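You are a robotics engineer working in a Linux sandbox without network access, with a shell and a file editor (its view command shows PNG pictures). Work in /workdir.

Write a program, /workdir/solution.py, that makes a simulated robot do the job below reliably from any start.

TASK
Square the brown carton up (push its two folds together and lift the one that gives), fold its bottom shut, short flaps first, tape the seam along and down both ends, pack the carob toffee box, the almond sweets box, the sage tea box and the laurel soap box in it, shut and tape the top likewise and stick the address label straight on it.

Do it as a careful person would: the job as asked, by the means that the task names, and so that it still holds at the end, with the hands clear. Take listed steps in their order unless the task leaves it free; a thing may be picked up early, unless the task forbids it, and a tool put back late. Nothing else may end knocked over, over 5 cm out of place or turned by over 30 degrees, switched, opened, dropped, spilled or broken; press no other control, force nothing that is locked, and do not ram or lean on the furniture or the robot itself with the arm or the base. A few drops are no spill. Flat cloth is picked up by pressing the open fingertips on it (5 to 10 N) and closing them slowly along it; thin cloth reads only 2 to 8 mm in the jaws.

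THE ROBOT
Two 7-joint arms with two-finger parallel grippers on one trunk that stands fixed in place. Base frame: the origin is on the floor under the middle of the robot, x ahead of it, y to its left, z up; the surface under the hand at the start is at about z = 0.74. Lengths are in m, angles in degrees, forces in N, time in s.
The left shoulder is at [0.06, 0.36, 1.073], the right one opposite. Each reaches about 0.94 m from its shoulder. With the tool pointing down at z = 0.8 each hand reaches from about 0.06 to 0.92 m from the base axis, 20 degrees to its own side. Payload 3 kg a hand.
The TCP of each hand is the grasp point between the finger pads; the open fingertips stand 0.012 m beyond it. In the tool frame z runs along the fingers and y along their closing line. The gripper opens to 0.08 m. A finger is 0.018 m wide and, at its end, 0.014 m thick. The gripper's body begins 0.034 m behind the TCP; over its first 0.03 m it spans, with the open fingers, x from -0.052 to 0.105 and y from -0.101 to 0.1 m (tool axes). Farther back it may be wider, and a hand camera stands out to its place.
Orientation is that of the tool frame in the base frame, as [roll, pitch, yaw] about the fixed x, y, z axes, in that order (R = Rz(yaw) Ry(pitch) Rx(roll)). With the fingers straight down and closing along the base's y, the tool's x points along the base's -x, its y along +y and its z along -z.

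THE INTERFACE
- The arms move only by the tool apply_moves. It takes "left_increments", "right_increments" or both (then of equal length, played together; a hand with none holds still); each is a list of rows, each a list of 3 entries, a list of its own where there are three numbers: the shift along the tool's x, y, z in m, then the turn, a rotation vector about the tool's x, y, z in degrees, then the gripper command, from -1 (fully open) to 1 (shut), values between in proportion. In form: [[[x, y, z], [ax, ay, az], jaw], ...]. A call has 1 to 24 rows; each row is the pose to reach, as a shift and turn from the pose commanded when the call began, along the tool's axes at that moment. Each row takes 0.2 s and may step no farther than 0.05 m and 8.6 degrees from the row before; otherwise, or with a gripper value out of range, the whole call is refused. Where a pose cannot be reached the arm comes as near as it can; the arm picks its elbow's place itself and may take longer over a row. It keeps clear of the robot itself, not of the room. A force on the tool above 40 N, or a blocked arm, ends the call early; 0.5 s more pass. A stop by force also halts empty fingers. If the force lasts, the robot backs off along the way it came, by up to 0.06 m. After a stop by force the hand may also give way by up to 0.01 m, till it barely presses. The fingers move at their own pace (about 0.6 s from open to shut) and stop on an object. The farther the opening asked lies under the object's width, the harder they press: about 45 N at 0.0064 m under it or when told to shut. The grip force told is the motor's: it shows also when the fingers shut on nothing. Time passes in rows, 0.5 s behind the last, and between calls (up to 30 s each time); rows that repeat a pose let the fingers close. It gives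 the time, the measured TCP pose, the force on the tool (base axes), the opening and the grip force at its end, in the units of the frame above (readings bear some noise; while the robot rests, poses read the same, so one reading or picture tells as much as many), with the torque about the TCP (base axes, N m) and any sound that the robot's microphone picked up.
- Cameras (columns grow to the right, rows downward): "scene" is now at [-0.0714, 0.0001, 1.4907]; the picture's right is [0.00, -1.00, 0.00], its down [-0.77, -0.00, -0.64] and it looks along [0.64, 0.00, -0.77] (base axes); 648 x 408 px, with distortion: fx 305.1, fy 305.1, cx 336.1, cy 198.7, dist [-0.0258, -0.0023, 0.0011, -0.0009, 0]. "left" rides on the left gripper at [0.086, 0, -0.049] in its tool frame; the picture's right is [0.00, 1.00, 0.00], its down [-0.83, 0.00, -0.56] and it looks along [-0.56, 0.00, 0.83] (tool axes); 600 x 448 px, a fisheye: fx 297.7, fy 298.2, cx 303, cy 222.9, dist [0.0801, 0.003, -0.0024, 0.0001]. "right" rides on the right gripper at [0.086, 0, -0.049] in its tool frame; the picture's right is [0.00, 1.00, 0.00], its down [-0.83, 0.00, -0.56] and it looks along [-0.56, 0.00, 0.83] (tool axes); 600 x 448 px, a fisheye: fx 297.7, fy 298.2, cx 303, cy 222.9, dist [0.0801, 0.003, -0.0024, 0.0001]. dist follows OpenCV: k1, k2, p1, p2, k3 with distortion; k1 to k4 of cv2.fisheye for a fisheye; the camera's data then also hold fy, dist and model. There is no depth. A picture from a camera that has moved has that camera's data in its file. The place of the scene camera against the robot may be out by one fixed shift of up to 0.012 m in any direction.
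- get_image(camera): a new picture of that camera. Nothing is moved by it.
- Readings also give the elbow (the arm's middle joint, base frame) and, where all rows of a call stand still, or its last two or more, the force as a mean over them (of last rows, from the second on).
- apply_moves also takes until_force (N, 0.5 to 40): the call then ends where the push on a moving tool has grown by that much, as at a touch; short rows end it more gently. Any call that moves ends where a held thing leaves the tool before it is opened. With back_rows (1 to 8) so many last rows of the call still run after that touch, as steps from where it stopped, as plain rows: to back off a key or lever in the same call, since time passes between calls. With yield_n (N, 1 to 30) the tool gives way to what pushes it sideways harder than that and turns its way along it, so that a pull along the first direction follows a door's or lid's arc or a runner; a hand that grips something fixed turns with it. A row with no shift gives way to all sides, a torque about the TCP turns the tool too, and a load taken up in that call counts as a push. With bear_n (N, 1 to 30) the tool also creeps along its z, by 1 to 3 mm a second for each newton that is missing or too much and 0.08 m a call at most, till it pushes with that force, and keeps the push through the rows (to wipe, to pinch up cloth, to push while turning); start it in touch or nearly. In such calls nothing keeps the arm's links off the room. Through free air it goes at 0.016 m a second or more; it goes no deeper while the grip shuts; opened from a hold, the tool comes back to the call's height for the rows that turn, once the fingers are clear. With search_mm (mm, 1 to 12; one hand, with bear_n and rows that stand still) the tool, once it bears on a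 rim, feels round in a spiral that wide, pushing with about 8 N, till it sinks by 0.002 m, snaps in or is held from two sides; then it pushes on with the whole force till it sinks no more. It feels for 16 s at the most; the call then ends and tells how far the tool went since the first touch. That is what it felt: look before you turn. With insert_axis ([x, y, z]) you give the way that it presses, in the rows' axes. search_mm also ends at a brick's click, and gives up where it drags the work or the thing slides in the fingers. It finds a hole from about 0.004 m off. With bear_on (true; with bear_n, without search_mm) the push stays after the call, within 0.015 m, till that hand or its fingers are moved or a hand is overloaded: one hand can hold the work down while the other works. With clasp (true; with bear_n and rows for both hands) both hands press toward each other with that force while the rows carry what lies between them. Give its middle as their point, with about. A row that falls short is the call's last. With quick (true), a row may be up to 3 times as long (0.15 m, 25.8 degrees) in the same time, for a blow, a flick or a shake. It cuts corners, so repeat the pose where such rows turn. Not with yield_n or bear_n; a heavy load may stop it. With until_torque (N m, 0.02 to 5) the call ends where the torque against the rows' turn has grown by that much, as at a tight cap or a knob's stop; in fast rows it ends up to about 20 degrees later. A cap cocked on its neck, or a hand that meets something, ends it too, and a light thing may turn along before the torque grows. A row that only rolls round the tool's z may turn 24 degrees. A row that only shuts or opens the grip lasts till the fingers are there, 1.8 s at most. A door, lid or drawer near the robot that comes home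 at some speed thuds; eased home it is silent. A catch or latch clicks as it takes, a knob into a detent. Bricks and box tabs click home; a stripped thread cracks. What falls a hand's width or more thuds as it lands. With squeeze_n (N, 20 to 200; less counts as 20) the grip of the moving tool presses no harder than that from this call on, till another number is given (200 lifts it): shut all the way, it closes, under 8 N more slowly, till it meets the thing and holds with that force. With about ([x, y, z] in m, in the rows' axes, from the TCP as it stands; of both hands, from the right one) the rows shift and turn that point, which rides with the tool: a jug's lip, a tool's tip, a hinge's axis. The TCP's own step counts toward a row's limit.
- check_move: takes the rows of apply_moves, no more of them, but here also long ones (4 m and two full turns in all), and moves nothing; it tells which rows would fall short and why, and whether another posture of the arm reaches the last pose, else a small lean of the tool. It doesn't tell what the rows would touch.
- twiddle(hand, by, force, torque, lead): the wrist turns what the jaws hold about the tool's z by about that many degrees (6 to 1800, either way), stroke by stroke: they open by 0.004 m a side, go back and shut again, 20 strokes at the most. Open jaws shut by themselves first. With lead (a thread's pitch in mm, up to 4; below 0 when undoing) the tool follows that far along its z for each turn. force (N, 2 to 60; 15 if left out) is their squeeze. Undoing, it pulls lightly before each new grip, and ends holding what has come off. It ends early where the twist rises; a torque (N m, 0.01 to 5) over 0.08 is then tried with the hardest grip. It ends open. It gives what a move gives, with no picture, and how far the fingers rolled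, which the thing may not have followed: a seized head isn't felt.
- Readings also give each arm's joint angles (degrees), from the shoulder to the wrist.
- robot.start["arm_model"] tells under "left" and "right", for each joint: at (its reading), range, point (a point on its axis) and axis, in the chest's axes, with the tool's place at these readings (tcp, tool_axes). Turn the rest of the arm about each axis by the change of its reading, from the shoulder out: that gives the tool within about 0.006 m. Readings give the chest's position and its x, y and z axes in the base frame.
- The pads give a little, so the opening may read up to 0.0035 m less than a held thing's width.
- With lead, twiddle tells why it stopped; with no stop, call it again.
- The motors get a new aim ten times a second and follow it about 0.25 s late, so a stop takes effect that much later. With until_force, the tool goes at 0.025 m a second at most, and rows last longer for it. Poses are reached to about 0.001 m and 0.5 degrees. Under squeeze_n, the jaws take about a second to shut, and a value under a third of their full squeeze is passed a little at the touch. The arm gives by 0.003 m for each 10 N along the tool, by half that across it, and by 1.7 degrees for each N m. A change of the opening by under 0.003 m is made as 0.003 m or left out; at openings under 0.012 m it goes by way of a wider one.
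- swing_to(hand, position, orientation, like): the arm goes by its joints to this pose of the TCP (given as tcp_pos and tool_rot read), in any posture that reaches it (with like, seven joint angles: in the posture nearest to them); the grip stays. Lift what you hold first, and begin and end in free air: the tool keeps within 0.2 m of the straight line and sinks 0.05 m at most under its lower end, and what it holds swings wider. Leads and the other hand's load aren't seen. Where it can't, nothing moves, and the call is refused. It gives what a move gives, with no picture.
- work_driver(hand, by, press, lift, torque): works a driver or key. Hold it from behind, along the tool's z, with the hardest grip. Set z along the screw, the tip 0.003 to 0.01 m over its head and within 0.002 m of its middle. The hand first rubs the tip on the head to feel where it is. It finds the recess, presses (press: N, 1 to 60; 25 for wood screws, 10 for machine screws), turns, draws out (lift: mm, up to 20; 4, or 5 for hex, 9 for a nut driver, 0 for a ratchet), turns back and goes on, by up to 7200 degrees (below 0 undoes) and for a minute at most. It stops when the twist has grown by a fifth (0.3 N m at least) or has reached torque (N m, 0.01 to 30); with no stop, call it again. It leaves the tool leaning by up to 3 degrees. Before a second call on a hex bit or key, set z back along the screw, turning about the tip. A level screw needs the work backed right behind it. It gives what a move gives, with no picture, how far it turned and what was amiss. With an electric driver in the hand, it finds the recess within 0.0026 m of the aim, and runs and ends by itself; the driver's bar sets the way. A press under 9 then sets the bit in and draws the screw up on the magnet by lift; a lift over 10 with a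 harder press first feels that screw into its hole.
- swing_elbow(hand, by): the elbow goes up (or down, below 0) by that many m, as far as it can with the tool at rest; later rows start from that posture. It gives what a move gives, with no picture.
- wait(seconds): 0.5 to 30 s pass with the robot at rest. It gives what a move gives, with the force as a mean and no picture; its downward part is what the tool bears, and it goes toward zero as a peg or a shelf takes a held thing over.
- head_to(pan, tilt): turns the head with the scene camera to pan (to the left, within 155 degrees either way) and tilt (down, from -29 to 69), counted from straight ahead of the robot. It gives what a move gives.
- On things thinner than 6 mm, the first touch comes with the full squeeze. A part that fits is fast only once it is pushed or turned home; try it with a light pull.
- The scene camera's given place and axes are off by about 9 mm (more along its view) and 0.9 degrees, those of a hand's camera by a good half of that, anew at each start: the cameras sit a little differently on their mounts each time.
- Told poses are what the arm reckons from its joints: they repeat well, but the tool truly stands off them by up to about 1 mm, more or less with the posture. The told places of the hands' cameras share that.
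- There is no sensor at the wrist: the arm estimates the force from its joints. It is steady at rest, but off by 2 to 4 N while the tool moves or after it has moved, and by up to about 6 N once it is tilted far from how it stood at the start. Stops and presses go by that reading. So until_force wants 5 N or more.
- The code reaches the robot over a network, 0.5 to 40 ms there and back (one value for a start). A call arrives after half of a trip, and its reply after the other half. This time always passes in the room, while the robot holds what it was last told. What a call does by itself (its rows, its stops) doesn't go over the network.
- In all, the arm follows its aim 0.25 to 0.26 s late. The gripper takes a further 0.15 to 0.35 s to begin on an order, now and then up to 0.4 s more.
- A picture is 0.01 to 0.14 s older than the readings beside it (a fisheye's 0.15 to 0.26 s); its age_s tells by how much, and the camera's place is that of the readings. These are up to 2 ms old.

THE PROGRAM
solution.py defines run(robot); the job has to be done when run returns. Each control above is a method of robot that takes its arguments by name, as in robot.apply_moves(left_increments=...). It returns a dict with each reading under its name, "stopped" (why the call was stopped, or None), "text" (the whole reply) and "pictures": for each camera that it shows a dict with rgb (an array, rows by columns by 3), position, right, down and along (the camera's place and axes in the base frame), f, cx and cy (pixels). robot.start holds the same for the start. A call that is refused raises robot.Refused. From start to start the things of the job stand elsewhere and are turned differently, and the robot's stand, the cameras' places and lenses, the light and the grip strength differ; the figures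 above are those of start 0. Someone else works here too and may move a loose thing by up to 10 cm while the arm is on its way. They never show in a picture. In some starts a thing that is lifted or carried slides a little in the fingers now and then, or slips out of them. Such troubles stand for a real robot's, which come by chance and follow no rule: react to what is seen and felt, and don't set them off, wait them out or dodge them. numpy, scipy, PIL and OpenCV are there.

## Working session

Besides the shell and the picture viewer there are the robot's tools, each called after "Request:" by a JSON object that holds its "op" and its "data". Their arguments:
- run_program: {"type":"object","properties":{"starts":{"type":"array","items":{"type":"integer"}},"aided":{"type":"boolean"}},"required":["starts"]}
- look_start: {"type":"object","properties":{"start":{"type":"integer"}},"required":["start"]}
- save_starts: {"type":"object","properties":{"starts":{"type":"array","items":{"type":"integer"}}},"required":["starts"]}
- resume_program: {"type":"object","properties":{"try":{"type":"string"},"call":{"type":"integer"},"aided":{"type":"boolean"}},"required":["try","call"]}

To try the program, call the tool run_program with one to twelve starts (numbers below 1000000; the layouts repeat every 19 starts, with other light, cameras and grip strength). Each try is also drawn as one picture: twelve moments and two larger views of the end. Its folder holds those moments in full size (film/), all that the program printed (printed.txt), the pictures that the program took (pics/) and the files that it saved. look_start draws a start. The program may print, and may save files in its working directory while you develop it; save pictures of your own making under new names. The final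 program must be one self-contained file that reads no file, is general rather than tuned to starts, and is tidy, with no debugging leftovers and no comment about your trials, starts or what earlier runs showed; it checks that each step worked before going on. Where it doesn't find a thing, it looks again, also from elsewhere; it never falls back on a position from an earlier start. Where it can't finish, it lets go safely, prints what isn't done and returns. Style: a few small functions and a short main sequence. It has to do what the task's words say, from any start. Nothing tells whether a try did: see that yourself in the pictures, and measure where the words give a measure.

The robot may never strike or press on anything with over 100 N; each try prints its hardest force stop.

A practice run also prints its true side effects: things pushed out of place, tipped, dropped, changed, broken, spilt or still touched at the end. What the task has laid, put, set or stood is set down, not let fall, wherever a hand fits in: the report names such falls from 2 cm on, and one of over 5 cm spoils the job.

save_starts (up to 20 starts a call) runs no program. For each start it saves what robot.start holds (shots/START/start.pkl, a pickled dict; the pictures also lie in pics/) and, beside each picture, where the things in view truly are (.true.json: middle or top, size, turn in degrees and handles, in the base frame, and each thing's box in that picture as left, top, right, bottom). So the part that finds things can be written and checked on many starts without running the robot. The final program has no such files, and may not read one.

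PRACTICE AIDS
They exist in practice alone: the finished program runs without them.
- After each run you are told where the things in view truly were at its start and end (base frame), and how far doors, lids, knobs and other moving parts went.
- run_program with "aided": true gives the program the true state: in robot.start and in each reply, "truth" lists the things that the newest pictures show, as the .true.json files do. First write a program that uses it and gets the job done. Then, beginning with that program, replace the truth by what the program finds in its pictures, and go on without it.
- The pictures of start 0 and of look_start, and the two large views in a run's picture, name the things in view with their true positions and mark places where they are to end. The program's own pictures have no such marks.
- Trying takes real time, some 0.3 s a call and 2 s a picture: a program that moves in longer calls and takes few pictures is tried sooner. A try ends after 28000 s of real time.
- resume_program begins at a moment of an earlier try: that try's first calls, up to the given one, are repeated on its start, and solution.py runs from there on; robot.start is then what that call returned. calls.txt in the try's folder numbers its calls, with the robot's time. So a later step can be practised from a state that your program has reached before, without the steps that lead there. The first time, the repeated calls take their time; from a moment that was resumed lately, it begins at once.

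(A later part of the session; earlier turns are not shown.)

```bash
cd /workdir; cat src/strokes.py src/dev.py src/devrun.py
```

```text
FAST, BRISK, EASY, SLOW, CREEP = 0.04, 0.025, 0.015, 0.008, 0.004


def way(hand, pace, *poses, jaw=None):
    """Steps of one hand; the pace is in m a row."""
    return [{hand: T, "pace": pace, "jaws": {} if jaw is None else {hand: jaw}} for T in poses]


def both(stroke, *given):
    """Steps of a stroke that the two hands make together."""
    return joined(*(stroke(hand, *given) for hand in HANDS))


def joined(one, other):
    return [{**a, **b, "jaws": {**a["jaws"], **b["jaws"]}} for a, b in zip(one, other)]


def leaning(C, point, out, tilt, edge=0):
    """Fingertips at a point of a frame, the wrist leaning toward the camera's side."""
    R = aim(-Z * np.cos(np.radians(tilt)) - out * np.sin(np.radians(tilt)), out)
    return C @ tool_at(point, R, (edge, 0, TIP))


def hovering(T, high):
    return shifted(T, high * Z)


def grasping(hand, T, jaw):
    return way(hand, FAST, hovering(T, 0.09), jaw=jaw) + way(hand, EASY, hovering(T, 0.05)) + way(hand, 0.007, T) + way(hand, 0.007, T, jaw=0)


def box_grips(B):
    return [B @ pose(0.001 * Z, aim(-Z, sign * X)) for sign in (1, -1)]


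def nudging(hand, B, shift, yaw):
    """Fingertips press on a box and slide it."""
    held = tool_at(B[:3, 3] - 0.002 * Z, aim(-Z, turn(Z, yaw)[:, 0]))
    return (way(hand, FAST, hovering(held, 0.09), jaw=0.012) + way(hand, EASY, hovering(held, 0.02)) + way(hand, CREEP, held)
            + way(hand, SLOW, shifted(held, shift)) + way(hand, EASY, shifted(held, shift + 0.09 * Z)))


def lifting(hand, T, height):
    return way(hand, 0.01, hovering(T, 0.04)) + way(hand, BRISK, hovering(T, height - T[2, 3]))


def lowering(hand, T, height):
    return way(hand, BRISK, hovering(T, height - T[2, 3]), hovering(T, 0.06)) + way(hand, SLOW, hovering(T, 0.01)) + way(hand, CREEP, T)


def releasing(hand, T, jaw, height):
    return way(hand, EASY, T, jaw=jaw) + way(hand, 0.012, hovering(T, 0.05)) + way(hand, BRISK, hovering(T, height - T[2, 3]))


def dragging(hand, F, G, askew=0):
    """Fingertips press on the flat carton and take it from one pose to another."""
    middle = placed(F, 0.075 * X)
    across = level(*middle, askew - 90 - bearing((np.linalg.inv(F) @ G)[:, 0]) / 2)
    held = leaning(across, [SIDE[hand] * 0.08, 0, 0.007], SIDE[hand] * X, 5)
    track = [T @ np.linalg.inv(F) @ held for T in leg(F, G, 4)]
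    return (way(hand, FAST, hovering(held, 0.14), jaw=0.03) + way(hand, BRISK, hovering(held, 0.04)) + way(hand, CREEP, held)
            + way(hand, 0.012, *track) + way(hand, EASY, hovering(track[-1], 0.03)) + way(hand, FAST, hovering(track[-1], 0.14)))


def backing(F, tilt, back=0.0, height=0.0):
    """The left fingers stand behind the fold that stays on the table."""
    return leaning(F, [-0.102 - back, 0, height + 0.0005 + 0.018 * np.sin(np.radians(tilt))], -X, tilt, -FINGER)


def free_fold(angle, push, height):
    return np.array([0.102 + 0.15 * np.cos(np.radians(angle)) - push, 0, height + 0.15 * np.sin(np.radians(angle))])


def opening(F):
    """The hands push the two folds together, and the right one takes its fold up."""
    def step(pace, angle, push, tilt, back=0.0, height=0.0):
        right = leaning(F, free_fold(angle, push, height - 0.003), -X, np.interp(angle, [10, 40], [7, 0]), FINGER)
        return joined(way("left", pace, backing(F, tilt, back, height), jaw=0.04), way("right", pace, right, jaw=0.04))
    rise = [(2, 0, 5), (2, 0.016, 5), (5, 0.021, 5), (8, 0.021, 5), (12, 0.018, 5), (17, 0.013, 5), (25, 0.009, 5), (35, 0.006, 8),
            (50, 0.004, 20), (65, 0.002, 23), (78, 0.002, 23), (60, -0.008, 23), (45, -0.02, 23)]
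    return (step(FAST, 2, -0.015, 5, 0.015, 0.12) + step(BRISK, 2, -0.015, 5, 0.015, 0.04) + step(SLOW, 2, -0.015, 5, 0.015)
            + sum((step(0.006, *given) for given in rise), []) + way("right", BRISK, leaning(F, free_fold(45, -0.04, 0.1), -X, 0)))


def straddling(F, angle, push, press, tilt=15, width=0.04):
    """The right fingers astride the free fold: the outer one pushes it, the inner one holds it down."""
    t, k = np.radians([angle, tilt])
    edge = 0.002 * np.sin(t) if angle < 90 else 0.004 / np.tan(t / 2) - 0.002
    across = width / np.cos(k) if angle < 90 - tilt else width * np.sin(t + k) / np.sin(t)
    R = aim([-np.sin(k), 0, -np.cos(k)], -Y)
    return F @ tool_at(free_fold(angle, push + across - edge, 0.008 - press), R, (0, width / 2, TIP))


def overbending(F, angle):
    """Bends the carton's creases well past square, so that it rests about square."""
    first = straddling(F, angle, -0.015, -0.002)
    arc = [(angle, 0.002, 0, 0), (65, 0.004, 0, 0), (78, 0.004, 0.002, 0), (85, 0.004, 0.005, 0.004), (92, 0.003, 0.006, 0.016), (98, 0.002, 0.006, 0.04)]
    arc = arc[:1] + [given for given in arc[1:] if given[0] > angle]
    last = straddling(F, 79, 0, 0.001)
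    return (joined(way("left", FAST, backing(F, 23, 0.01, 0.1), jaw=0.04), way("right", FAST, hovering(first, 0.08), jaw=0.04))
            + joined(way("left", SLOW, backing(F, 23, 0.01), *(backing(F, 23, given[3]) for given in arc)),
                     way("right", SLOW, first, *(straddling(F, *given[:3]) for given in arc)))
            + way("left", FAST, backing(F, 0, 0.11, 0.2)) + way("right", SLOW, *(straddling(F, a, 0, 0.004) for a in (110, 122, 132)))
            + way("right", 0.007, *(straddling(F, a, 0, 0.003) for a in (120, 105, 90)), last, last @ pose(-0.02 * Z)) + way("right", FAST, last @ pose(-0.12 * Z)))


def rolling_over(hand, A, B, lean, half):
    """The hands clasp two walls and roll the carton a quarter turn about the line between them, from one middle to another."""
    def clasp(F, lean, spare, lift):
        T = leaning(np.eye(4), [SIDE[hand] * (half + spare), 0, 0], SIDE[hand] * X, 35, -FINGER)
        return shifted(F, lift * Z) @ turned(T, np.zeros(3), X, lean)
    top = max(A[2, 3], B[2, 3]) + 0.045
    arc = [clasp(F, lean - 15 * k, -0.003, top - F[2, 3]) for k, F in enumerate([A] + leg(A, B, 6))]
    end = lean - 90
    return (way(hand, FAST, clasp(A, lean / 2, 0.06, 0.17), clasp(A, lean, 0.045, 0.03), jaw=0.05) + way(hand, 0.01, clasp(A, lean, 0.025, 0))
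            + way(hand, CREEP, clasp(A, lean, -0.003, 0)) + way(hand, EASY, *arc, clasp(B, end, -0.003, 0.015))
            + way(hand, CREEP, clasp(B, end, -0.003, 0)) + way(hand, 0.006, clasp(B, end, 0.02, 0)) + way(hand, FAST, clasp(B, end / 2, 0.06, 0.17)))


def on_long_flap(hand, C, angle, inside, radius=0.056):
    """Fingertips on the inner or outer face of the hand's long flap, which stands at an angle from upright."""
    g, a, face = SIDE[hand], np.radians(angle), -0.002 if inside else 0.002
    point = [0, g * (WIDE - radius * np.sin(a) + face * np.cos(a)), radius * np.cos(a) + face * np.sin(a)]
    tilt = np.interp(angle, [-40, 40, 70], [10, 25, 40]) if hand == "right" else 10
    return leaning(C, point, g * Y, tilt, FINGER if inside or angle > 90 - tilt else -FINGER)


def splaying(hand, C):
    """Bends the long flaps outward, out of the way."""
    arc = [on_long_flap(hand, C, a, True) for a in (18, 0, -25, -50, -75, -100)]
    return way(hand, FAST, hovering(arc[0], 0.07), jaw=0.012) + way(hand, EASY, *arc, hovering(arc[-1], 0.13))


def short_folding(hand, C, dip):
    g = SIDE[hand]
    tips = [(-0.02, 0.12, 0), (-0.02, 0.051, 0), (0.01, 0.051, 0), (0.03, 0.044, 0), (0.045, 0.026, 0), (0.055, 0.002, 3),
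            (0.055, -dip, 3), (0.05, 0.1, 3)]
    poses = [leaning(C, [g * (LONG - u), 0, h], g * X, tilt, -FINGER) for u, h, tilt in tips]
    return way(hand, FAST, poses[0], jaw=0.012) + way(hand, EASY, *poses[1:6]) + way(hand, 0.005, poses[6]) + way(hand, EASY, poses[7])


def long_folding(C):
    """The right hand brings its long flap over the short ones that the left holds down; then the left folds its own."""
    def sweep(hand):
        edge = [(WIDE + FLAP * np.sin(a), FLAP * np.cos(a) - 0.019) for a in np.radians([75, 60, 45, 30, 15])]
        rise = [leaning(C, [0, SIDE[hand] * n, h], SIDE[hand] * Y, 10, -FINGER) for n, h in edge]
        fold = [on_long_flap(hand, C, a, False, r) for a, r in ((10, 0.056), (40, 0.055), (70, 0.048), (96, 0.042))]
        return [hovering(rise[0], 0.11)] + rise + fold + [shifted(fold[-1], 0.11 * Z + 0.05 * SIDE[hand] * C[:3, 1])]
    right, left = sweep("right"), sweep("left")
    hold = [leaning(C, [0, n, h], -Y, 0) for n, h in ((-0.045, 0.12), (-0.045, 0.05), (-0.045, -0.006), (-0.057, 0.05))]
    return (way("right", FAST, right[0], jaw=0.012) + way("left", FAST, hold[0], jaw=0.08) + way("left", EASY, *hold[1:3]) + way("right", EASY, *right[1:9])
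            + way("left", EASY, hold[3], left[0]) + way("right", EASY, right[9]) + way("left", EASY, *left[1:10], jaw=0.012)
            + joined(way("left", EASY, left[10]), way("right", EASY, right[10])))


ROLLER = np.array([0.142, -0.049, 0])
GRIP = pose([-0.036, -0.017, 0.004], aim([np.sin(np.radians(6)), 0, -np.cos(np.radians(6))], -X))


def gunning(C, pace, *places):
    """Steps with the gun's roller at places (along the seam, above it, forward lean of the handle)."""
    spins = [turn(Y, lean) @ np.column_stack([-Z, -X, Y]) for _, _, lean in places]
    return way("right", pace, *(C @ pose([s, 0, h] - R @ ROLLER, R) @ GRIP for (s, h, _), R in zip(places, spins)))


def taping(C):
    """The stages of laying a strip up one end, along the seam and down the other end, while the left hand holds the carton."""
    hold = [leaning(C, place, -X, -15, -FINGER) for place in ((0.06, 0, 0.12), (0.06, 0, 0.02), (0.06, 0, -0.005), (0.08, -0.2, 0.05))]
    pin = [leaning(C, [-0.06, n, h], -X, 10) for n, h in ((-0.2, 0.1), (-0.08, 0.08), (0, 0.03), (0, 0.01), (0, -0.004), (0, 0.12))]
    return dict(
        near=way("left", EASY, *hold[:2], jaw=0.064) + way("left", 0.005, hold[2]) + gunning(C, EASY, (-0.16, 0.1, 0), (-0.135, -0.03, 0), (-0.125, -0.05, 0)),
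        touch=gunning(C, CREEP, (-0.111, -0.05, 0)),
        up=gunning(C, 0.006, (-0.111, 0, 0), (-0.109, 0.007, 2), (-0.104, 0.011, 5), (-0.095, 0.01, 8), (-0.08, 0.009, 10)),
        along=way("left", BRISK, hold[1], hold[3]) + gunning(C, 0.01, (0.085, 0.009, 10)),
        over=way("left", FAST, *pin[:2]) + way("left", EASY, *pin[2:4]) + way("left", CREEP, pin[4])
        + gunning(C, 0.006, (0.1, 0.009, 20), (0.106, 0.008, 35), (0.108, 0.005, 48), (0.107, -0.002, 55), (0.106, -0.01, 55)),
        down=gunning(C, 0.006, (0.106, -0.066, 55)),
        cut=gunning(C, CREEP, (0.108, -0.066, 47), (0.11, -0.066, 40)) + gunning(C, EASY, (0.14, -0.06, 38), (0.15, 0.1, 20)) + way("left", EASY, pin[5]))


def gun_balls():
    middles = [(-0.12, -0.017), (0.01, 0.009), (0.064, 0.009), (0.037, 0.036), (0.037, -0.018), (0.095, -0.02), (0.128, -0.036)]
    balls = np.array([[x, y, 0, 0.031] for x, y in middles])
    balls[:, :3] = (balls[:, :3] - GRIP[:3, 3]) @ GRIP[:3, :3]
    return np.vstack([HAND_BALLS, balls])


def pinching(hand, C, height=0.053):
    return leaning(C, [SIDE[hand] * LONG, SIDE[hand] * 0.05, height], SIDE[hand] * Y, 10)


def carrying(hand, C, goal):
    """The hands pinch the short flaps, which keeps the tube square, and slide it to a goal."""
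    track = [pinching(hand, F) for F in leg(C, goal, int(np.ceil(max(1, gap(C, goal)[1] / 6))))]
    return (way(hand, FAST, pinching(hand, C, 0.13), jaw=0.04) + way(hand, EASY, pinching(hand, C)) + way(hand, EASY, pinching(hand, C), jaw=0)
            + way(hand, 0.011, *track) + way(hand, EASY, track[-1], jaw=0.03) + way(hand, FAST, pinching(hand, goal, 0.13)))


def slanted(F, side, *places):
    """Poses of a hand that points down at half a right angle along a frame's x, its jaws one above the other."""
    return [F @ pose([s, 0, h], aim(X - Z, side * Y)) for s, h in places]


def peeling(hand, L, side):
    """Takes the label by the end that juts out from the feeder and draws it off."""
    poses = slanted(L, side, (-0.11, 0.1), (-0.08, 0.03), (-0.049, 0.0145), (-0.085, 0.06), (-0.105, 0.15))
    return way(hand, FAST, poses[0], jaw=0.05) + way(hand, EASY, poses[1]) + way(hand, 0.006, poses[2]) + way(hand, CREEP, *poses[2:4], jaw=0) + way(hand, SLOW, poses[4])


def dabbing(hand, F, *spots):
    """Fingertips press on spots along a frame's x."""
    def at(s, h):
        return leaning(F, [s, 0, h], X, 20, FINGER)
    dabs = sum((way(hand, EASY, at(s, 0.02)) + way(hand, CREEP, at(s, -0.002)) + way(hand, EASY, at(s, 0.02)) for s in spots), [])
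    return way(hand, FAST, at(0.1, 0.14), jaw=0.03) + dabs + way(hand, BRISK, at(0.1, 0.14))


def sticking(hand, F, side):
    """One hand trails the label onto a frame, the other presses its far end down, then the rest of it."""
    other, = set(HANDS) - {hand}
    poses = slanted(F, side, (-0.016, 0.16), (-0.016, 0.098), (-0.034, 0.069), (-0.046, 0.045), (-0.049, 0.03), (-0.078, 0.027), (-0.11, 0.06), (-0.17, 0.16))
    dabs = dabbing(other, F, 0.04, 0, -0.04)
    return (way(hand, EASY, *poses[:2]) + dabs[:1] + way(hand, SLOW, *poses[2:5]) + dabs[1:3] + way(hand, CREEP, poses[4], jaw=0.014)
            + way(hand, CREEP, poses[5]) + way(hand, BRISK, *poses[6:]) + dabs[3:])

# ---------------- dev helpers ----------------
import pickle, time
np.set_printoptions(precision=4, suppress=True, linewidth=200)
import builtins
LOG = open('log.txt', 'w')
def print(*a, **k):
    builtins.print(*a, **k, file=LOG); LOG.flush()
class Spy:
    def __init__(s, robot):
        s.r = robot; s.start = robot.start; s.Refused = robot.Refused; s.n = 0; s.truth = {}; s.log = []; s.verbose = True
        s.take(robot.start)
        s.first = robot.start if 'arm_model' in robot.start else MODEL
    def take(s, o):
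        s.fresh = {t['name'].replace('brown carton ', ''): t for t in o.get('truth', [])}
        s.truth.update(s.fresh)
    def __getattr__(s, name):
        def call(**k):
            o = getattr(s.r, name)(**k); s.n += 1; s.take(o)
            s.log.append((s.n, name, {a: b for a, b in o.items() if a not in ('pictures', 'text')}))
            if s.verbose and 't' in o:
                hs = [h for h in HANDS if h + '_increments' in k or k.get('hand') == h] or HANDS
                f = lambda v, d=3: '[' + ' '.join(f'{x:.{d}f}' for x in v) + ']'
                extra = [l for l in o['text'].split('\n') if not l.startswith(('t:', 'left_', 'right_', 'chest', 'head', 'left joints', 'right joints', 'stops so far'))]
                extra = [l[:130] for l in extra]
                print(f"#{s.n} {o['t']:.0f}s {name[:5]}", *[f"{h[0].upper()}{f(o[h+'_tcp_pos'])} F{f(o[h+'_force'],1)} w{o[h+'_gripper_width']*1000:.0f}" + (f" q{f(o[h+'_joint angles'],0)}" if s.verbose > 1 else '') for h in hs], s.angles(), *extra)
            elif s.verbose and name == 'get_image':
                print(f"#{s.n} pic {k['camera']}", s.angles())
            return o
        return call
    def angles(s):
        return ' '.join(''.join(w[0] for w in n.split()[:2]) + f"{t['now']:.1f}" for n, t in sorted(s.fresh.items()) if 'now' in t)
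    def show(s, *names):
        for n, t in s.fresh.items():
            if any(m in n for m in names): print('   ', {a: b for a, b in t.items() if a != 'box'})
    def save(s):
        pickle.dump(s.log, open('log.pkl', 'wb'))

def run(robot):
    spy = Spy(robot)
    try:
        main(spy)
    except Exception:
        import traceback; print(traceback.format_exc()); builtins.print(traceback.format_exc()[-600:])
    spy.save()
    print('END', spy.n)

CAM = np.array([[0, 1, 0], [-.8266, 0, -.5628], [-.5628, 0, .8266]]).T
def eye_pose(cam, target, right):
    cam = np.array(cam, float); al = unit(np.array(target) - cam)
    r = unit(np.array(right, float) - al * np.dot(right, al)); R = np.array([r, np.cross(al, r), al]).T @ CAM.T
    u, _, vt = np.linalg.svd(R); R = u @ vt
    return pose(cam - R @ np.array([.086, 0, -.049]), R)

MODEL={'arm_model': {'left': {'at': [6.88, 0.76, 2.13, 116.18, -0.03, 63.05, 9.04], 'range': [[-164.0, 164.0], [-99.0, 99.0], [-164.0, 164.0], [6.0, 174.0], [-164.0, 164.0], [-33.0, 179.0], [-209.0, 119.0]], 'point': [[0.06, 0.36, 0.0], [0.06, 0.36, 0.0], [0.0642, 0.3595, 0.316], [0.1456, 0.3466, 0.3149], [0.5207, 0.287, 0.2144], [0.5207, 0.287, 0.2144], [0.6076, 0.2732, 0.1075]], 'axis': [[0.0, 0.0, -1.0], [0.1198, 0.9928, 0.0], [-0.0132, 0.0016, -0.9999], [0.1567, 0.9876, -0.0005], [-0.8804, 0.1399, 0.4531], [0.157, 0.9876, 0.0], [-0.0002, 0.0001, 1.0]], 'slides': [False, False, False, False, False, False, False], 'tcp': [0.6076, 0.2732, 0.0075], 'tool_axes': [[-1.0, -0.0002, -0.0002], [-0.0002, 1.0, -0.0001], [0.0002, -0.0001, -1.0]]}, 'right': {'at': [10.23, -3.97, 4.94, 135.65, 0.46, 48.3, 14.88], 'range': [[-164.0, 164.0], [-99.0, 99.0], [-164.0, 164.0], [6.0, 174.0], [-164.0, 164.0], [-33.0, 179.0], [-209.0, 119.0]], 'point': [[0.06, -0.36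, 0.0], [0.06, -0.36, 0.0], [0.0385, -0.3639, 0.3152], [0.1179, -0.3423, 0.3209], [0.4479, -0.2542, 0.1271], [0.4479, -0.2542, 0.1271], [0.533, -0.2316, 0.0201]], 'axis': [[0.0, 0.0, 1.0], [-0.1775, 0.9841, 0.0], [-0.0682, -0.0123, 0.9976], [-0.2614, 0.9652, -0.006], [0.7218, 0.1913, -0.6652], [-0.2563, 0.9666, 0.0], [0.0001, 0.0, -1.0]], 'slides': [False, False, False, False, False, False, False], 'tcp': [0.533, -0.2316, -0.0799], 'tool_axes': [[-1.0, 0.0005, -0.0001], [0.0005, 1.0, 0.0], [0.0001, 0.0, -1.0]]}}, 'chest position': [-0.0001, 0.0001, 1.073], 'chest axes': [[1.0, 0.0004, 0.0], [-0.0004, 1.0, 0.0], [0.0, 0.0, 1.0]]}

# ---------------- dev run ----------------
import base64, traceback
def _mm(v): return '[' + ' '.join('%.0f' % (1000 * x) for x in v) + ']'
def _f(T): return '(%.3f,%.3f,%.0f)' % (*T[:2, 3], bearing(T[:, 0]))
def _wrap(cls, name, after):
    old = getattr(cls, name) if isinstance(cls, type) else cls[name]
    def new(*a, **k):
        t0 = time.process_time(); out = old(*a, **k); after(out, time.process_time() - t0, *a, **k); return out
    setattr(cls, name, new) if isinstance(cls, type) else cls.__setitem__(name, new)
SPY = None; LAST = {}
def _note(out, dt, s, name, T):
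    t = SPY.fresh.get({'label': 'address label', 'tape gun': 'red tape gun'}.get(name, name)); e = ''
    if t and name != 'leaflet': e = 'err%s %.1f' % (_mm(T[:2, 3] - t['centre'][:2]), (bearing(T[:, 0]) - t['yaw'] - 90 * (name == 'label') + 90) % 180 - 90)
    print('  note', name[:6], _f(T), e)
def _true_carton(s):
    t = SPY.truth.get('brown carton')
    if not t: return ''
    c = np.array(t['centre']); loc = (c - s.carton[:3, 3]) @ s.carton[:3, :3]
    if s.shape is not lying: loc[1] -= np.sign(loc[1]) * .077
    return 'err%s yaw%.1f tilt%s' % (_mm(loc[:2]), (t['yaw'] - bearing(s.carton[:, 0]) + 90) % 180 - 90, t['tilt']) + ' ' + ' '.join(''.join(w[0] for w in n.split()[:2]) + '%.0f' % v['now'] for n, v in sorted(SPY.truth.items()) if 'now' in v and (abs(v['now']) > 2.5) and n not in ('back wall', 'right wall'))
def _look(out, dt, s, *o): print('  look', _f(s.carton), np.round(s.angles).astype(int), 'sh%.2f' % LAST['share'], _true_carton(s), '%.0fs' % dt)
def _fit(out, dt, *a): LAST['share'] = out[1]; LAST.setdefault('all', []).append(round(float(out[1]), 2))
def _ready(out, dt, s, *c, **k): print('  ready', out, '/', len(c), LAST.get('plans', [])[-len(c):][out], '%.0fs' % dt); LAST['plans'] = []
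def _plan(out, dt, s, *a, **k): LAST.setdefault('plans', []).append('%.2f %s' % (out[0], ''.join(h[0] + str(min(int(kind), 2)) for h, kind, q in out[1])))
def _enter(out, dt, s, hand, T, kind, q):
    if kind > 1 or not out: print('  enter', hand, out, 'dq', (s.joints(hand) - q).round().astype(int), q.round().astype(int))
_wrap(Scene, 'note', _note); _wrap(Scene, 'look', _look); _wrap(globals(), 'fit_carton', _fit); _wrap(Arms, 'ready', _ready); _wrap(Arms, 'plan', _plan); _wrap(Arms, 'enter', _enter)
_wrap(Arms, 'withdraw', lambda *a: print('  WITHDRAW', LAST.get('plans', [])[-8:], LAST.get('all', [])[-3:]))
for _n in ('choose_bench', 'choose_opening'): _wrap(globals(), _n, lambda out, dt, *a, n=_n: print(' ', n, _f(out), '%.0fs' % dt))
_wrap(globals(), 'choose_route', lambda out, dt, *a: print('  route', *map(_f, out), '%.0fs' % dt))
_wrap(globals(), 'camera_mounts', lambda out, dt, *a: print('  mounts', *[_mm(T[:3, 3]) + str(Rotation.from_matrix(T[:3, :3]).as_rotvec(degrees=True).round(1)) for T in out.values()]))
SHAPES = {'lying': lying, 'bottom': BOTTOM_UP, 'top': TOP_UP, 'end': on_end}
def _state(scene, k):
    a = scene.arms
    d = {n: v for n, v in scene.__dict__.items() if n not in ('arms', 'shape')}
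    return dict(k=k, scene=d, shape=[n for n, v in SHAPES.items() if v is scene.shape], blocks=a.blocks, opening=a.opening, aimed=a.aimed, first={n: SPY.first[n] for n in ('arm_model', 'chest position', 'chest axes')})
def run(robot):
    global SPY
    SPY = spy = Spy(robot); first = 0; state = pickle.loads(base64.b64decode(RESUME)) if RESUME else None
    if state: spy.first = state['first']
    spy.start = spy.first; arms = Arms(spy); scene = Scene(arms); result = 'DONE'
    if state:
        scene.__dict__.update(state['scene']); scene.shape = SHAPES[state['shape'][0]]; arms.blocks, arms.opening, first = state['blocks'], state['opening'], state['k']
    try:
        for k, step in list(enumerate(STEPS))[first:STOP]:
            print('STEP', k, step.__name__, 'call', spy.n, 't', arms.reading['t']); pickle.dump(dict(_state(scene, k), call=spy.n), open('state%02d.pkl' % k, 'wb'))
            result = 'in ' + step.__name__; step(scene); result = 'DONE'
        if STOP: pickle.dump(dict(_state(scene, STOP), call=spy.n), open('state%02d.pkl' % STOP, 'wb'))
        arms.withdraw()
    except Exception as e:
        print(*['%s:%d' % (f.name, f.lineno) for f in traceback.extract_tb(e.__traceback__) if f.name != 'new']); print(LAST.get('plans', [])[-8:], LAST.get('all', [])[-5:]); result += ' ' + repr(e)
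        for c in CAMERAS: spy.get_image(camera=c)
    spy.save(); print('END', spy.n, result); builtins.print(result)
```

```bash
cd /workdir; cat src/layout.py
```

```text
def at_level(F, z):
    return hovering(F, z - F[2, 3])


def blocks_of(name, T):
    """Blocks (pose and half sizes) that wrap a thing."""
    if name in BOXES:
        parts = [([0, 0, -BOXES[name][2] / 2], np.array(BOXES[name]) / 2)]
    elif name == "label":
        parts = [([0.026, 0, -0.0375], [0.06, 0.06, 0.0375]), ([0, 0, 0], [0.057, 0.038, 0.001])]
    elif name == "tape gun":
        parts = [([0.037, 0.009, 0], [0.05, 0.05, 0.029]), ([0.115, -0.035, 0], [0.04, 0.027, 0.029]), ([-0.08, -0.017, 0], [0.06, 0.012, 0.018])]
    else:
        return [(T @ pose([0.068, 0, 0.133], turn(Y, 27)), np.array([0.003, 0.21, 0.15]))]
    return [(T @ pose(middle), np.array(half)) for middle, half in parts]


def block_around(F, solids):
    corners = placed(np.linalg.inv(F), solids.reshape(-1, 3))
    return F @ pose((corners.max(0) + corners.min(0)) / 2), np.ptp(corners, axis=0) / 2


def thinned(balls):
    return balls[np.unique(np.round(balls / 0.015), axis=0, return_index=True)[1]]


def swept(steps, load=HAND_BALLS):
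    """Balls that wrap the hands and wrists all along a course; the load is the right hand's."""
    balls = []
    for hand in HANDS:
        path = [step[hand] for step in steps if hand in step]
        poses = np.array([T for A, B in zip(path[:1] + path, path) for T in leg(A, B, 1 + int(gap(A, B)[0] / 0.02))]).reshape(-1, 4, 4)
        balls.append(carried(np.vstack([WRIST_BALLS, load if hand == "right" else HAND_BALLS]), poses[:, :3, 3], poses[:, :3, :3]).reshape(-1, 4))
    return thinned(np.vstack(balls))


def crust(shapes):
    """Small balls all over the panels of some shapes of the carton."""
    solids = np.concatenate(shapes)
    shares = np.stack(np.meshgrid(np.linspace(0, 1, 9), [0.5], np.linspace(0, 1, 4)), -1).reshape(-1, 3)
    points = (solids[:, :1] + shares @ (solids[:, [4, 2, 1]] - solids[:, :1])).reshape(-1, 3)
    return thinned(np.column_stack([points, np.full(len(points), 0.004)]))


def moved(balls, F):
    return np.column_stack([placed(F, balls[:, :3]), balls[:, 3]])


def standing_up(F, square=80):
    middle = F @ pose(0.075 * np.cos(np.radians(square)) * X)
    return both(rolling_over, at_level(middle, 0.819), at_level(F, ON_FLAPS + 0.002), 20, 0.104)


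def tipping(W, quarter):
    """The first or second quarter of turning the carton over, end over end."""
    start, end, lean = [(ON_FLAPS, ON_END + 0.001, 70), (ON_END, ON_BOTTOM + 0.002, 60)][quarter]
    return both(rolling_over, *(at_level(W @ level(0, 0, 0, 90), z) for z in (start, end)), lean, 0.079)


def opening_courses(F, W):
    return [opening(F), overbending(F, 24), standing_up(F), both(carrying, at_level(F, BOTTOM_RIM), at_level(W, BOTTOM_RIM))]


def closing_courses(W):
    rims = [at_level(W, z) for z in (BOTTOM_RIM, TOP_RIM)]
    return [tipping(W, 0), tipping(W, 1)] + [steps for C in rims for steps in (both(splaying, C), both(short_folding, C, 0.014), long_folding(C))]


def taping_courses(W):
    return [sum(taping(at_level(W, z)).values(), []) for z in (BOTTOM_RIM, TOP_RIM)]


def opening_zone():
    """The room that hands and carton take up while it is squared up and stood on end, about its lowest wall."""
    F = level(0, 0, TABLE, 0)
    shapes = [lying(0, 0, 0, a) for a in range(2, 135, 12)] + [panels(pose(0.88 * Z, turn(X, a)), 90) for a in range(0, 91, 15)]
    return np.vstack([crust(shapes + [panels(pose(ON_FLAPS * Z), 90)]), swept(sum(opening_courses(F, F)[:3], []))])


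def closing_zone():
    """The room that hands and carton take up while it is shut, turned over and packed, about its middle."""
    W = level(0, 0, TABLE, 0)
    shapes = [panels(pose(z * Z), 90, (a, 0, a, 0), lower) for z, lower in ((ON_FLAPS, 0), (ON_BOTTOM, 90)) for a in (-100, -50)]
    shapes += [panels(pose(z * Z, turn(Y, a)), 90, (90,) * 4) for z, a in [(0.89, a) for a in range(0, -181, -15)] + [(ON_END, -90)]]
    return np.vstack([crust(shapes), *map(swept, closing_courses(W)), *(swept(steps, gun_balls()) for steps in taping_courses(W))])


def flat_zone(route):
    """The room that the flat carton takes up along a route."""
    poses = route[:1] + [F for A, B in zip(route, route[1:]) for F in leg(A, B, 6)]
    rim = np.array([[x, y, 0.008, 0.004] for x in np.linspace(-0.1, 0.25, 15) for y in np.linspace(-0.12, 0.12, 11) if abs(y) > 0.11 or abs(x - 0.075) > 0.17])
    return np.array([moved(rim, F) for F in poses])


def room_for(zone, F, blocks):
    """The least distance between some blocks and a zone that is given about a frame on the table."""
    back = np.linalg.inv(at_level(F, 0))
    return float(clearance(zone, [(back @ place, half) for place, half in blocks]))


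def footing(table, F, length, width):
    """How far the corners of a rectangle about a frame are inside the table's edge."""
    return min(inside(table, p) for p in placed(F, (CORNERS[::2] - 0.5) * [length, width, 0]))


def first_workable(options, worth, works, what):
    """The best of some options that passes a costly test."""
    ranked = sorted(((worth(option), k) for k, option in enumerate(options)), reverse=True)
    for value, k in ranked[:40]:
        if works(options[k]):
            return options[k]
    raise Failed(f"there is no room to {what}")


def reachable(arms, courses, load=HAND_BALLS):
    """Whether the arms could follow all of some courses once the boxes are out of the way."""
    before, arms.links["right"].load = arms.links["right"].load, load
    able = all(arms.plan(steps, ("carton", *BOXES), 0.1)[0] > 0 for steps in courses)
    arms.links["right"].load = before
    return able


def fixtures(arms):
    return blocks_without(arms, "carton", *BOXES)


def blocks_without(arms, *names):
    return [block for name, blocks in arms.blocks.items() if name not in names for block in blocks]


def choose_bench(arms, table, places):
    """Where on the table the carton is shut, packed and labelled."""
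    zone, fixed = closing_zone(), fixtures(arms)
    visits = [swept(peeling("left", places["label"], 1)), swept(grasping("right", places["tape gun"] @ GRIP, 0.045))]

    def worth(W):
        x, y = W[:2, 3]
        carton = [(hovering(W, 0.06), np.array([LONG, WIDE, 0.06]))]
        room = min(0.035, room_for(zone, W, fixed), footing(table, W, 0.2, 0.15) + 0.01, *(clearance(balls, carton) for balls in visits))
        return room - 0.1 * abs(x - 0.48) - 0.03 * abs(y + 0.16) - 0.3 * max(0, abs(y + 0.16) - 0.08) - 4e-4 * abs(bearing(W[:, 0]) + 145 + 220 * (x - 0.48))

    options = [level(x, y, TABLE, 215 - 220 * (x - 0.48) + askew) for x in np.arange(0.36, 0.57, 0.02) for y in np.arange(-0.3, 0, 0.02) for askew in (-6, 0, 6)]
    return first_workable(options, worth, lambda W: reachable(arms, taping_courses(W), gun_balls()) and reachable(arms, closing_courses(W)), "shut the carton")


def choose_opening(arms, table, flat, bench):
    """Where the carton is squared up: where it lies, if that will do."""
    zone, fixed = opening_zone(), fixtures(arms)

    def worth(F):
        x, y = F[:2, 3]
        cramped = 0.1 * max(0, 0.46 - x) + 0.3 * max(0, 0.41 - x) + 0.2 * max(0, y + 0.1) + 3e-4 * abs(bearing(F[:, 0]) + 85)
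        room = min(0.018, room_for(zone, F, fixed), footing(table, F, 0.2, 0.15) + 0.01)
        return room - cramped - 0.02 * gap(F, bench)[0] - 0.02 * gap(F, flat)[0] + 0.004 * (F is flat)

    options = [flat] + [level(x, y, TABLE, yaw) for x in np.arange(0.36, 0.57, 0.02) for y in np.arange(-0.34, 0, 0.015) for yaw in (-78, -85, -92)]
    return first_workable(options, worth, lambda F: reachable(arms, opening_courses(F, bench)), "square the carton up")


def drags(F, G):
    return [both(dragging, F, G, askew) for askew in (0, 25, -25)]


def choose_route(arms, table, flat, goal):
    """The poses through which the flat carton is dragged to a goal."""
    fixed = fixtures(arms)

    def through(*stops):
        return [flat] + [F for A, B in zip(stops, stops[1:]) for F in leg(A, B, 1 + int(gap(A, B)[1] / 65))]

    def worth(route):
        room = np.minimum(clearance(flat_zone(route), fixed), 0.02)
        borne = min(0.1, *(inside(table, placed(F, 0.075 * X)) for F in route[1:]))
        return room[2:].min() + room.mean() + borne - sum(0.004 + 0.03 * gap(A, B)[0] for A, B in zip(route, route[1:]))

    def works(route):
        return all(any(reachable(arms, [steps]) for steps in drags(F, G)) for F, G in zip(route, route[1:]))

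    aside = [(x, y, 0) for x in np.arange(-0.12, 0.13, 0.03) for y in np.arange(-0.12, 0.13, 0.03)]
    vias = [shifted(blend(flat, goal, share), shift) for share in (0, 0.33, 0.67, 1) for shift in aside]
    return first_workable([through(flat, goal)] + [through(flat, via, goal) for via in vias], worth, works, "drag the carton")


def needed_room(route, bench):
    """Balls over the part of the table that has to be free of boxes."""
    slide = [panels(at_level(F, ON_FLAPS), 90) for F in leg(route[-1], bench, 5)]
    strokes = [swept(steps) for F, G in zip(route, route[1:]) for steps in drags(F, G)]
    balls = np.vstack([moved(opening_zone(), at_level(route[-1], 0)), moved(closing_zone(), at_level(bench, 0)), crust(slide), *strokes, *flat_zone(route)[1:]])
    return balls[balls[:, 2] - balls[:, 3] < TABLE + 0.06]


def parking_spots(arms, table, name, needed, bench):
    """Free places for a box, with room for the fingers around it, the handiest first."""
    others = blocks_without(arms, name)
    spots = [level(x, y, TABLE + BOXES[name][2], 0) for x in np.arange(0.2, 0.8, 0.02) for y in np.arange(-0.1, 0.6, 0.02)]
    spots = [B for B in spots if inside(table, B[:2, 3]) > 0.06 and clearance(needed, blocks_of(name, B)) > 0.03]
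    spots = [B for B in spots if clearance(moved(np.array([[0, 0, 0, 0.07], [0, 0.08, 0.07, 0.05], [0, -0.08, 0.07, 0.05]]), B), others) > 0.01]
    return sorted(spots, key=lambda B: gap(B, shifted(bench, 0.4 * Y))[0] + 3 * max(0, 0.37 - np.hypot(*(B[:2, 3] - arms.links["left"].points[1, :2]))))


def grip_room(others, B):
    """How much room the hand has to take a box from above."""
    return max(float(clearance(swept(grasping("left", G, 0.078)), others)) for G in box_grips(B))


def choose_nudge(arms, table, name, B):
    """The shift that frees a box that stands too near something, and the turns of the hand that fit in there."""
    others = blocks_without(arms, name)
    body = crust([[(CORNERS[:, [0, 2, 1]] - [0.5, 0.5, 1]) * BOXES[name]]])

    def worth(shift):
        passing = min(float(clearance(moved(body, shifted(B, share * shift)), others)) for share in (0.3, 0.6, 1))
        return min(0.02, grip_room(others, shifted(B, shift))) + min(0.01, passing) + min(0.06, inside(table, B[:3, 3] + shift)) - 0.05 * np.linalg.norm(shift)

    shift = max((r * turn(Z, a)[:, 0] for r in (0.03, 0.05, 0.08) for a in range(0, 360, 20)), key=worth)
    return shift, sorted(range(0, 360, 20), key=lambda yaw: -clearance(swept(nudging("left", B, shift, yaw)), others))[:4]
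```

```bash
cd /workdir; cat src/camera.py src/sight.py
```

```text
CAMERAS = (*HANDS, "scene")
HUES = [("table", 0, 0), ("grey", 0.15, 0.08), ("grey", 0.07, 0.2), ("grey", 0.2, -0.04), ("card", 0.36, -0.2), ("orange", 0.54, -0.62),
        ("red", 1.1, 0.02), ("red", 0.8, 0.03), ("carob toffee box", 0.57, -0.28), ("almond sweets box", 0.75, 0.25),
        ("laurel soap box", -0.27, 0.42), ("sage tea box", -0.1, -0.45)]


def nudge(values):
    return pose(values[:3], Rotation.from_rotvec(values[3:]).as_matrix())


class View:
    """A picture with its camera; colours are told by how they differ from the table's green."""

    def __init__(self, shot, camera, mount=np.eye(4)):
        axes = np.column_stack([shot["right"], shot["down"], shot["along"]])
        self.camera = camera
        self.told = pose(shot["position"], Rotation.from_matrix(axes).as_matrix())
        self.pose = self.told @ mount
        self.lens = np.array([[shot["f"], 0, shot["cx"]], [0, shot.get("fy", shot["f"]), shot["cy"]], [0, 0, 1]], float)
        self.dist = np.array(shot.get("dist", [0] * 5), float)
        self.model = cv2.fisheye if shot.get("model") == "fisheye" else cv2
        self.rgb = cv2.GaussianBlur(np.asarray(shot["rgb"], np.float32), (0, 0), 0.6)
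        logs = np.log(self.rgb + 8)
        hue = logs[..., ::2] - logs[..., 1:2]
        green = (hue.sum(-1) < -0.15) & (hue[..., 0] < 0.04) & (hue[..., 1] < 0.06)
        self.green = np.median(logs[green], 0) if green.any() else logs.mean((0, 1))
        self.light = (logs - self.green).min(-1)
        hue = hue - (self.green[::2] - self.green[1])
        self.kinds = np.argmin([np.hypot(hue[..., 0] - r, hue[..., 1] - b) for _, r, b in HUES], 0)
        self.card = self.outline(self.mask("card"))

    def mask(self, *names):
        return np.array([name in names for name, _, _ in HUES], np.uint8)[self.kinds]

    def pixels(self, points):
        local = (np.asarray(points, float) - self.pose[:3, 3]) @ self.pose[:3, :3]
        local[..., 2] = np.maximum(local[..., 2], 0.45 * np.linalg.norm(local[..., :2], axis=-1))
        flat = self.model.projectPoints(local.reshape(-1, 1, 3), np.zeros(3), np.zeros(3), self.lens, self.dist)[0]
        return flat.reshape(*local.shape[:-1], 2).astype(np.float32)

    def rays(self, pixels):
        """Directions of pixels in the camera's axes."""
        flat = self.model.undistortPoints(np.asarray(pixels, float).reshape(-1, 1, 2), self.lens, self.dist).reshape(-1, 2)
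        rays = np.column_stack([flat, np.ones(len(flat))])
        return rays / np.linalg.norm(rays, axis=1, keepdims=True)

    def at_height(self, rays, z):
        """Where rays meet a level plane."""
        rays, eye = rays @ self.pose[:3, :3].T, self.pose[:3, 3]
        return eye + rays * ((z - eye[2]) / np.minimum(rays[:, 2:], -0.05))

    def sample(self, image, points):
        """Values of an image at points of the base frame; 0 where they are out of view."""
        px = np.atleast_3d(self.pixels(points).T).T
        return cv2.remap(image, px, None, cv2.INTER_NEAREST).reshape(np.shape(points)[:-1])

    def outline(self, mask):
        """Rays, finer than a pixel, along which the table meets a masked thing."""
        table = cv2.medianBlur(self.mask("table"), 3)
        rows, columns = np.nonzero(table > cv2.erode(table, np.ones((3, 3))))
        soft = cv2.GaussianBlur(table.astype(np.float32), (0, 0), 2)
        normal = np.column_stack([g[rows, columns] for g in np.gradient(soft)[::-1]])
        normal /= np.linalg.norm(normal, axis=1, keepdims=True) + 1e-9
        px = (np.column_stack([columns, rows])[:, None] + np.linspace(-5, 3, 17)[:, None] * normal[:, None]).astype(np.float32)[:30000]
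        others = np.exp(self.green + [[0.36, 0, -0.2], [0.15, 0, 0.08]]) - 8
        across = np.cross(*others).astype(np.float32)
        profile = cv2.remap(self.rgb @ across / (across @ (np.exp(self.green) - 8)), px, None, cv2.INTER_LINEAR)[:, 4:]
        level = profile[:, -2:].mean(1, keepdims=True)
        good = cv2.remap(mask, px[:, :4], None, cv2.INTER_NEAREST).any(1) & (level[:, 0] > 0.4) & (profile[:, 0] < 0.3 * level[:, 0])
        share = np.clip(profile / np.maximum(level, 0.1), -0.2, 1.2).sum(1, keepdims=True)
        found = (px[:, -1] + normal[:30000] * (0.25 - 0.5 * share))[good]
        return self.rays(found[::1 + len(found) // 400]) if len(found) else np.zeros((0, 3))

    def blobs(self, mask, z):
        """Level pose, length and width of each whole patch of a mask, taken to lie at a height."""
        found = []
        for rim in cv2.findContours(mask, cv2.RETR_EXTERNAL, cv2.CHAIN_APPROX_NONE)[0]:
            if len(rim) < 20 or rim.min() < 2 or (rim.max(0) > np.array(mask.shape[::-1]) - 3).any():
                continue
            m = cv2.moments(cv2.convexHull((self.at_height(self.rays(rim), z)[:, :2] * 1000).astype(np.float32)))
            if m["m00"] > 200:
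                spreads, axes = np.linalg.eigh(np.array([[m["mu20"], m["mu11"]], [m["mu11"], m["mu02"]]]) / m["m00"])
                middle = np.array([m["m10"], m["m01"]]) / m["m00"] / 1000
                found.append((level(*middle, z, bearing(axes[:, 1])), *(0.004 * np.sqrt(np.abs(spreads[::-1])))))
        return found


def silhouette_misses(solids, eye, rays):
    """By how many pixels each ray passes outside a set of convex solids."""
    rays, misses = rays @ eye[:3, :3].T, []
    for corners in solids - eye[:3, 3]:
        flat = corners[:, :2] / np.maximum(-corners[:, 2:], 0.01)
        ring = corners[cv2.convexHull(flat.astype(np.float32), returnPoints=False)[:, 0]]
        normals = np.cross(ring, np.roll(ring, -1, 0))
        misses.append((rays @ (normals / np.linalg.norm(normals, axis=1, keepdims=True)).T).max(1))
    return 300 * np.min(misses, 0)


def fit(misses, guess, spread, scales=(12, 3, 1)):
    """Values near a guess that make most misses small."""
    values = np.array(guess, float)
    for scale in scales:
        for _ in range(5):
            now = misses(values)
            slopes = np.column_stack([(misses(values + 0.01 * s) - now) / 0.01 for s in np.diag(spread)])
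            weighted = slopes.T / (scale ** 2 + now ** 2) / 4
            values -= spread * np.linalg.solve(weighted @ slopes + np.eye(len(values)), weighted @ now + (values - guess) / spread)
    return values


ON_FLAPS, ON_END, ON_BOTTOM = 0.862, 0.844, 0.7875
BOTTOM_RIM, TOP_RIM = ON_FLAPS + HIGH / 2, ON_BOTTOM + HIGH / 2
CORNERS = np.array([[i, j, k] for i in (0, 1) for j in (0, 1) for k in (0, 1)])


def panels(T, square, upper=(0, 0, 0, 0), lower=0):
    """Corners of the carton's walls and flaps, about the middle of its tube; flaps count from the side -y on, leftward."""
    sides = np.array([0.2 * X, 0.15 * turn(Z, square) @ X])
    start, solids = -sides.sum(0) / 2, []
    for k, side in enumerate([*sides, *-sides]):
        along, half = unit(side), 0.0455 - 0.004 * (k % 2)
        out = np.array([along[1], -along[0], 0])
        solids.append(start - 0.001 * along - half * Z + CORNERS @ [side + 0.002 * along, CARD * out, 2 * half * Z])
        for up, angle in ((Z, np.radians(upper[k])), (-Z, np.radians(lower))):
            way, face = up * np.cos(angle) - out * np.sin(angle), out * np.cos(angle) + up * np.sin(angle)
            solids.append(start + 0.002 * along + half * up + CORNERS @ [side - 0.004 * along, CARD * face, (FLAP + 0.0015) * way])
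        start = start + side
    return np.array(solids) @ T[:3, :3].T + T[:3, 3]


def lying(x, y, yaw, square):
    """The carton's panels while it lies on a long wall, whose middle and heading are given."""
    middle = 0.075 * np.array([np.cos(np.radians(square)), 0, np.sin(np.radians(square))])
    return panels(level(x, y, TABLE + CARD, yaw) @ pose(middle, turn(X, 90)), square)


def standing(z, lower, x, y, yaw, square, *upper):
    """The carton's panels while its middle is at a height and its lower flaps are at an angle."""
    return panels(level(x, y, z, yaw), square, upper, lower)


def on_end(x, y, yaw):
    return panels(level(x, y, ON_END, yaw) @ pose([0, 0, 0], turn(Y, -90)), 90, (90,) * 4)


BOXES = {"sage tea box": (0.07, 0.048, 0.04), "almond sweets box": (0.08, 0.052, 0.036),
         "carob toffee box": (0.08, 0.05, 0.032), "laurel soap box": (0.075, 0.05, 0.03)}
LABEL_HEIGHT, GUN_HEIGHT = 0.815, 0.769
GRID = np.stack(np.meshgrid(np.arange(0.1, 1.2, 0.005), np.arange(-1.0, 0.8, 0.005), [TABLE], indexing="ij"), -1)[:, :, 0]


def white_patches(view, z, length, width, slack):
    """Poses of the white patches of about a size, the best match first."""
    white = (view.light > 0.2) & (view.mask("table") == 0)
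    found = [(max(abs(a / length - 1), abs(b / width - 1)), T) for T, a, b in view.blobs(white.astype(np.uint8), z)]
    return [T for off, T in sorted(found, key=lambda patch: patch[0]) if off < slack]


def find_box(view, name, slack=0.16, floor=TABLE):
    """The middle of a box's top, known by the white oval on it and the colour around that."""
    length, width, height = BOXES[name]
    ring = [[r * length * np.cos(a), r * width * np.sin(a), 0] for r in (0.48, 0.55, 0.62, 0.7) for a in np.arange(0, 6.28, 0.2)]
    for T in white_patches(view, floor + height, 0.89 * length, 0.76 * width, slack):
        votes = {other: view.sample(view.mask(other), placed(T, ring)).sum() for other in BOXES}
        if max(votes, key=votes.get) == name and votes[name] > 6:
            return T


def find_label(view, slack=0.12):
    """The middle of the label on its feeder, x toward the feeder's back."""
    for T in white_patches(view, LABEL_HEIGHT, 0.132, 0.088, slack):
        behind, before = (np.median(view.sample(view.light, placed(T, [[s * 0.068, y, 0] for y in (-0.02, 0, 0.02)]))) for s in (1, -1))
        if min(behind, before) < -0.3:
            return T if T[0, 0] > 0 else T @ level(0, 0, 0, 180)


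def find_gun(view):
    """The tape gun lying on its side, known by its round red hub and its red handle."""
    red = view.mask("red")
    for hub, a, b in view.blobs(red, GUN_HEIGHT + 0.026):
        if 0.058 < b <= a < 0.082:
            points = view.at_height(view.rays(np.argwhere(cv2.erode(red, np.ones((2, 2))))[:, ::-1] - 0.5), GUN_HEIGHT + 0.005) - hub[:3, 3]
            points = points[np.abs(np.hypot(*points.T[:2]) - 0.13) < 0.06, :2]
            if len(points) > 30:
                middle = np.median(points, 0)
                yaw = bearing(-middle) - np.degrees(np.arcsin(0.026 / np.linalg.norm(middle)))
                return level(*hub[:2, 3], GUN_HEIGHT, yaw) @ pose([-0.037, -0.009, 0])


def patches(mask, grain):
    """Outlines in the base frame of the patches of a mask over the grid, without specks up to a size in cells."""
    mask = cv2.morphologyEx(cv2.morphologyEx(mask, cv2.MORPH_CLOSE, np.ones((3, 3))), cv2.MORPH_OPEN, np.ones((grain, grain)))
    rims = cv2.findContours(mask, cv2.RETR_EXTERNAL, cv2.CHAIN_APPROX_SIMPLE)[0]
    return [GRID[rim[:, 0, 1], rim[:, 0, 0], :2].astype(np.float32) for rim in rims]


def find_table(view):
    """The outline of the table's top."""
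    green = [rim for rim in patches(view.sample(view.mask("table"), GRID), 15) if cv2.contourArea(rim) > 0.02]
    return cv2.convexHull(np.vstack(green)) if green else None


def inside(table, point):
    return cv2.pointPolygonTest(table, (float(point[0]), float(point[1])), True)


def find_leaflet(view, table):
    """The middle of the leaflet's foot: the near edge of the large pale patch that stands on the table."""
    pale = view.sample(view.mask("grey") & (view.light > -0.1), GRID)
    pale[pale > 0] = [inside(table, point) > 0.04 for point in GRID[pale > 0]]
    hulls = [cv2.convexHull(rim) for rim in patches(pale, 1)]
    hull = max(hulls, key=cv2.contourArea, default=np.zeros((1, 1, 2), np.float32))
    corners = cv2.approxPolyDP(hull, 0.012, True)[:, 0]
    ends = max(zip(corners, np.roll(corners, 1, 0)), key=lambda ends: ends[1][1] - ends[0][1])
    if ends[1][1] - ends[0][1] > 0.2:
        return level(*np.mean(ends, 0), TABLE, bearing(ends[1] - ends[0]) - 90)


def fit_carton(views, shape, guess, spread):
    """Values of a shape that match the carton's outline in the views, and the share of the outline that they explain."""
    def misses(values, edges):
        solids = shape(*values)
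        return [silhouette_misses(solids, view.pose, rays) for view, rays in zip(views, edges)]

    around = [view.card[np.hypot(*(view.at_height(view.card, TABLE + 0.05)[:, :2] - guess[:2]).T) < 0.33] for view in views]
    gates = [30 / np.linalg.norm(view.pose[:3, 3] - [*guess[:2], TABLE]) for view in views]
    near = [rays[miss < gate] for rays, miss, gate in zip(around, misses(guess, around), gates)]
    values = fit(lambda values: np.concatenate(misses(values, near)), np.array(guess, float), np.array(spread, float))
    left = np.concatenate(misses(values, around))
    return values, np.sum(np.abs(left) < 2) / max(len(left), 100)


def find_flat(views):
    """The middle of the flat carton's lowest wall, x toward the fold that gives; the slots between the flaps tell which that is."""
    card = np.max([view.sample(view.mask("card"), GRID + 0.01 * Z) for view in views], 0)
    for rim in sorted((r for r in patches(card, 13) if 0.04 < cv2.contourArea(r) < 0.12), key=lambda r: abs(cv2.contourArea(r) - 0.083)):
        middle, sides, yaw = cv2.minAreaRect(rim)
        slots = [[[0.05 + x, y, 0.012] for x in np.arange(-0.008, 0.009, 0.002)] for y in (-0.1, -0.08, -0.06, 0.06, 0.08, 0.1)]
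        options = []
        for yaw in yaw + 90 * (sides[0] < sides[1]) + np.array([0, 180]):
            values, share = fit_carton(views, lambda *v: lying(*v, 2), [*placed(level(*middle, 0, yaw), -0.075 * X)[:2], yaw], [0.05, 0.05, 10])
            F = level(*values[:2], TABLE, values[2])
            options.append((sum(np.ptp(view.sample(view.light, placed(F, slots)), axis=1).sum() for view in views), share, F))
        _, share, F = max(options, key=lambda option: option[0])
        if share > 0.5:
            return F


FINDERS = {"label": find_label, "tape gun": find_gun, **{name: partial(find_box, name=name) for name in BOXES}}


def camera_mounts(views, places):
    """How the cameras really sit on their mounts, from the white patches that they see from many sides."""
    names = ["label", *BOXES]
    seen = [(view, k, FINDERS[name](view, slack=0.09)) for view in views for k, name in enumerate(names)]
    seen = [(view, k, unit(placed(np.linalg.inv(view.pose), T[:3, 3]))) for view, k, T in seen if T is not None]

    def mounts(values):
        return dict(zip(CAMERAS, map(nudge, values[:18].reshape(3, 6))))

    def misses(values):
        mount, points = mounts(values), np.column_stack([values[18:].reshape(-1, 2), [places[name][2, 3] for name in names]])
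        return 1500 * np.concatenate([unit(placed(np.linalg.inv(view.told @ mount[view.camera]), points[k])) - ray for view, k, ray in seen])

    if min(sum(view.camera == camera for view, _, _ in seen) for camera in CAMERAS) < 3:
        raise Failed("the cameras see too little to be set against each other")
    spread = np.r_[np.repeat([0.004, 0.008, 0.004, 0.008, 0.01, 0.012], 3), [0.05] * 10]
    return mounts(fit(misses, np.r_[np.zeros(18), np.ravel([places[name][:2, 3] for name in names])], spread, (30, 3, 1)))
```

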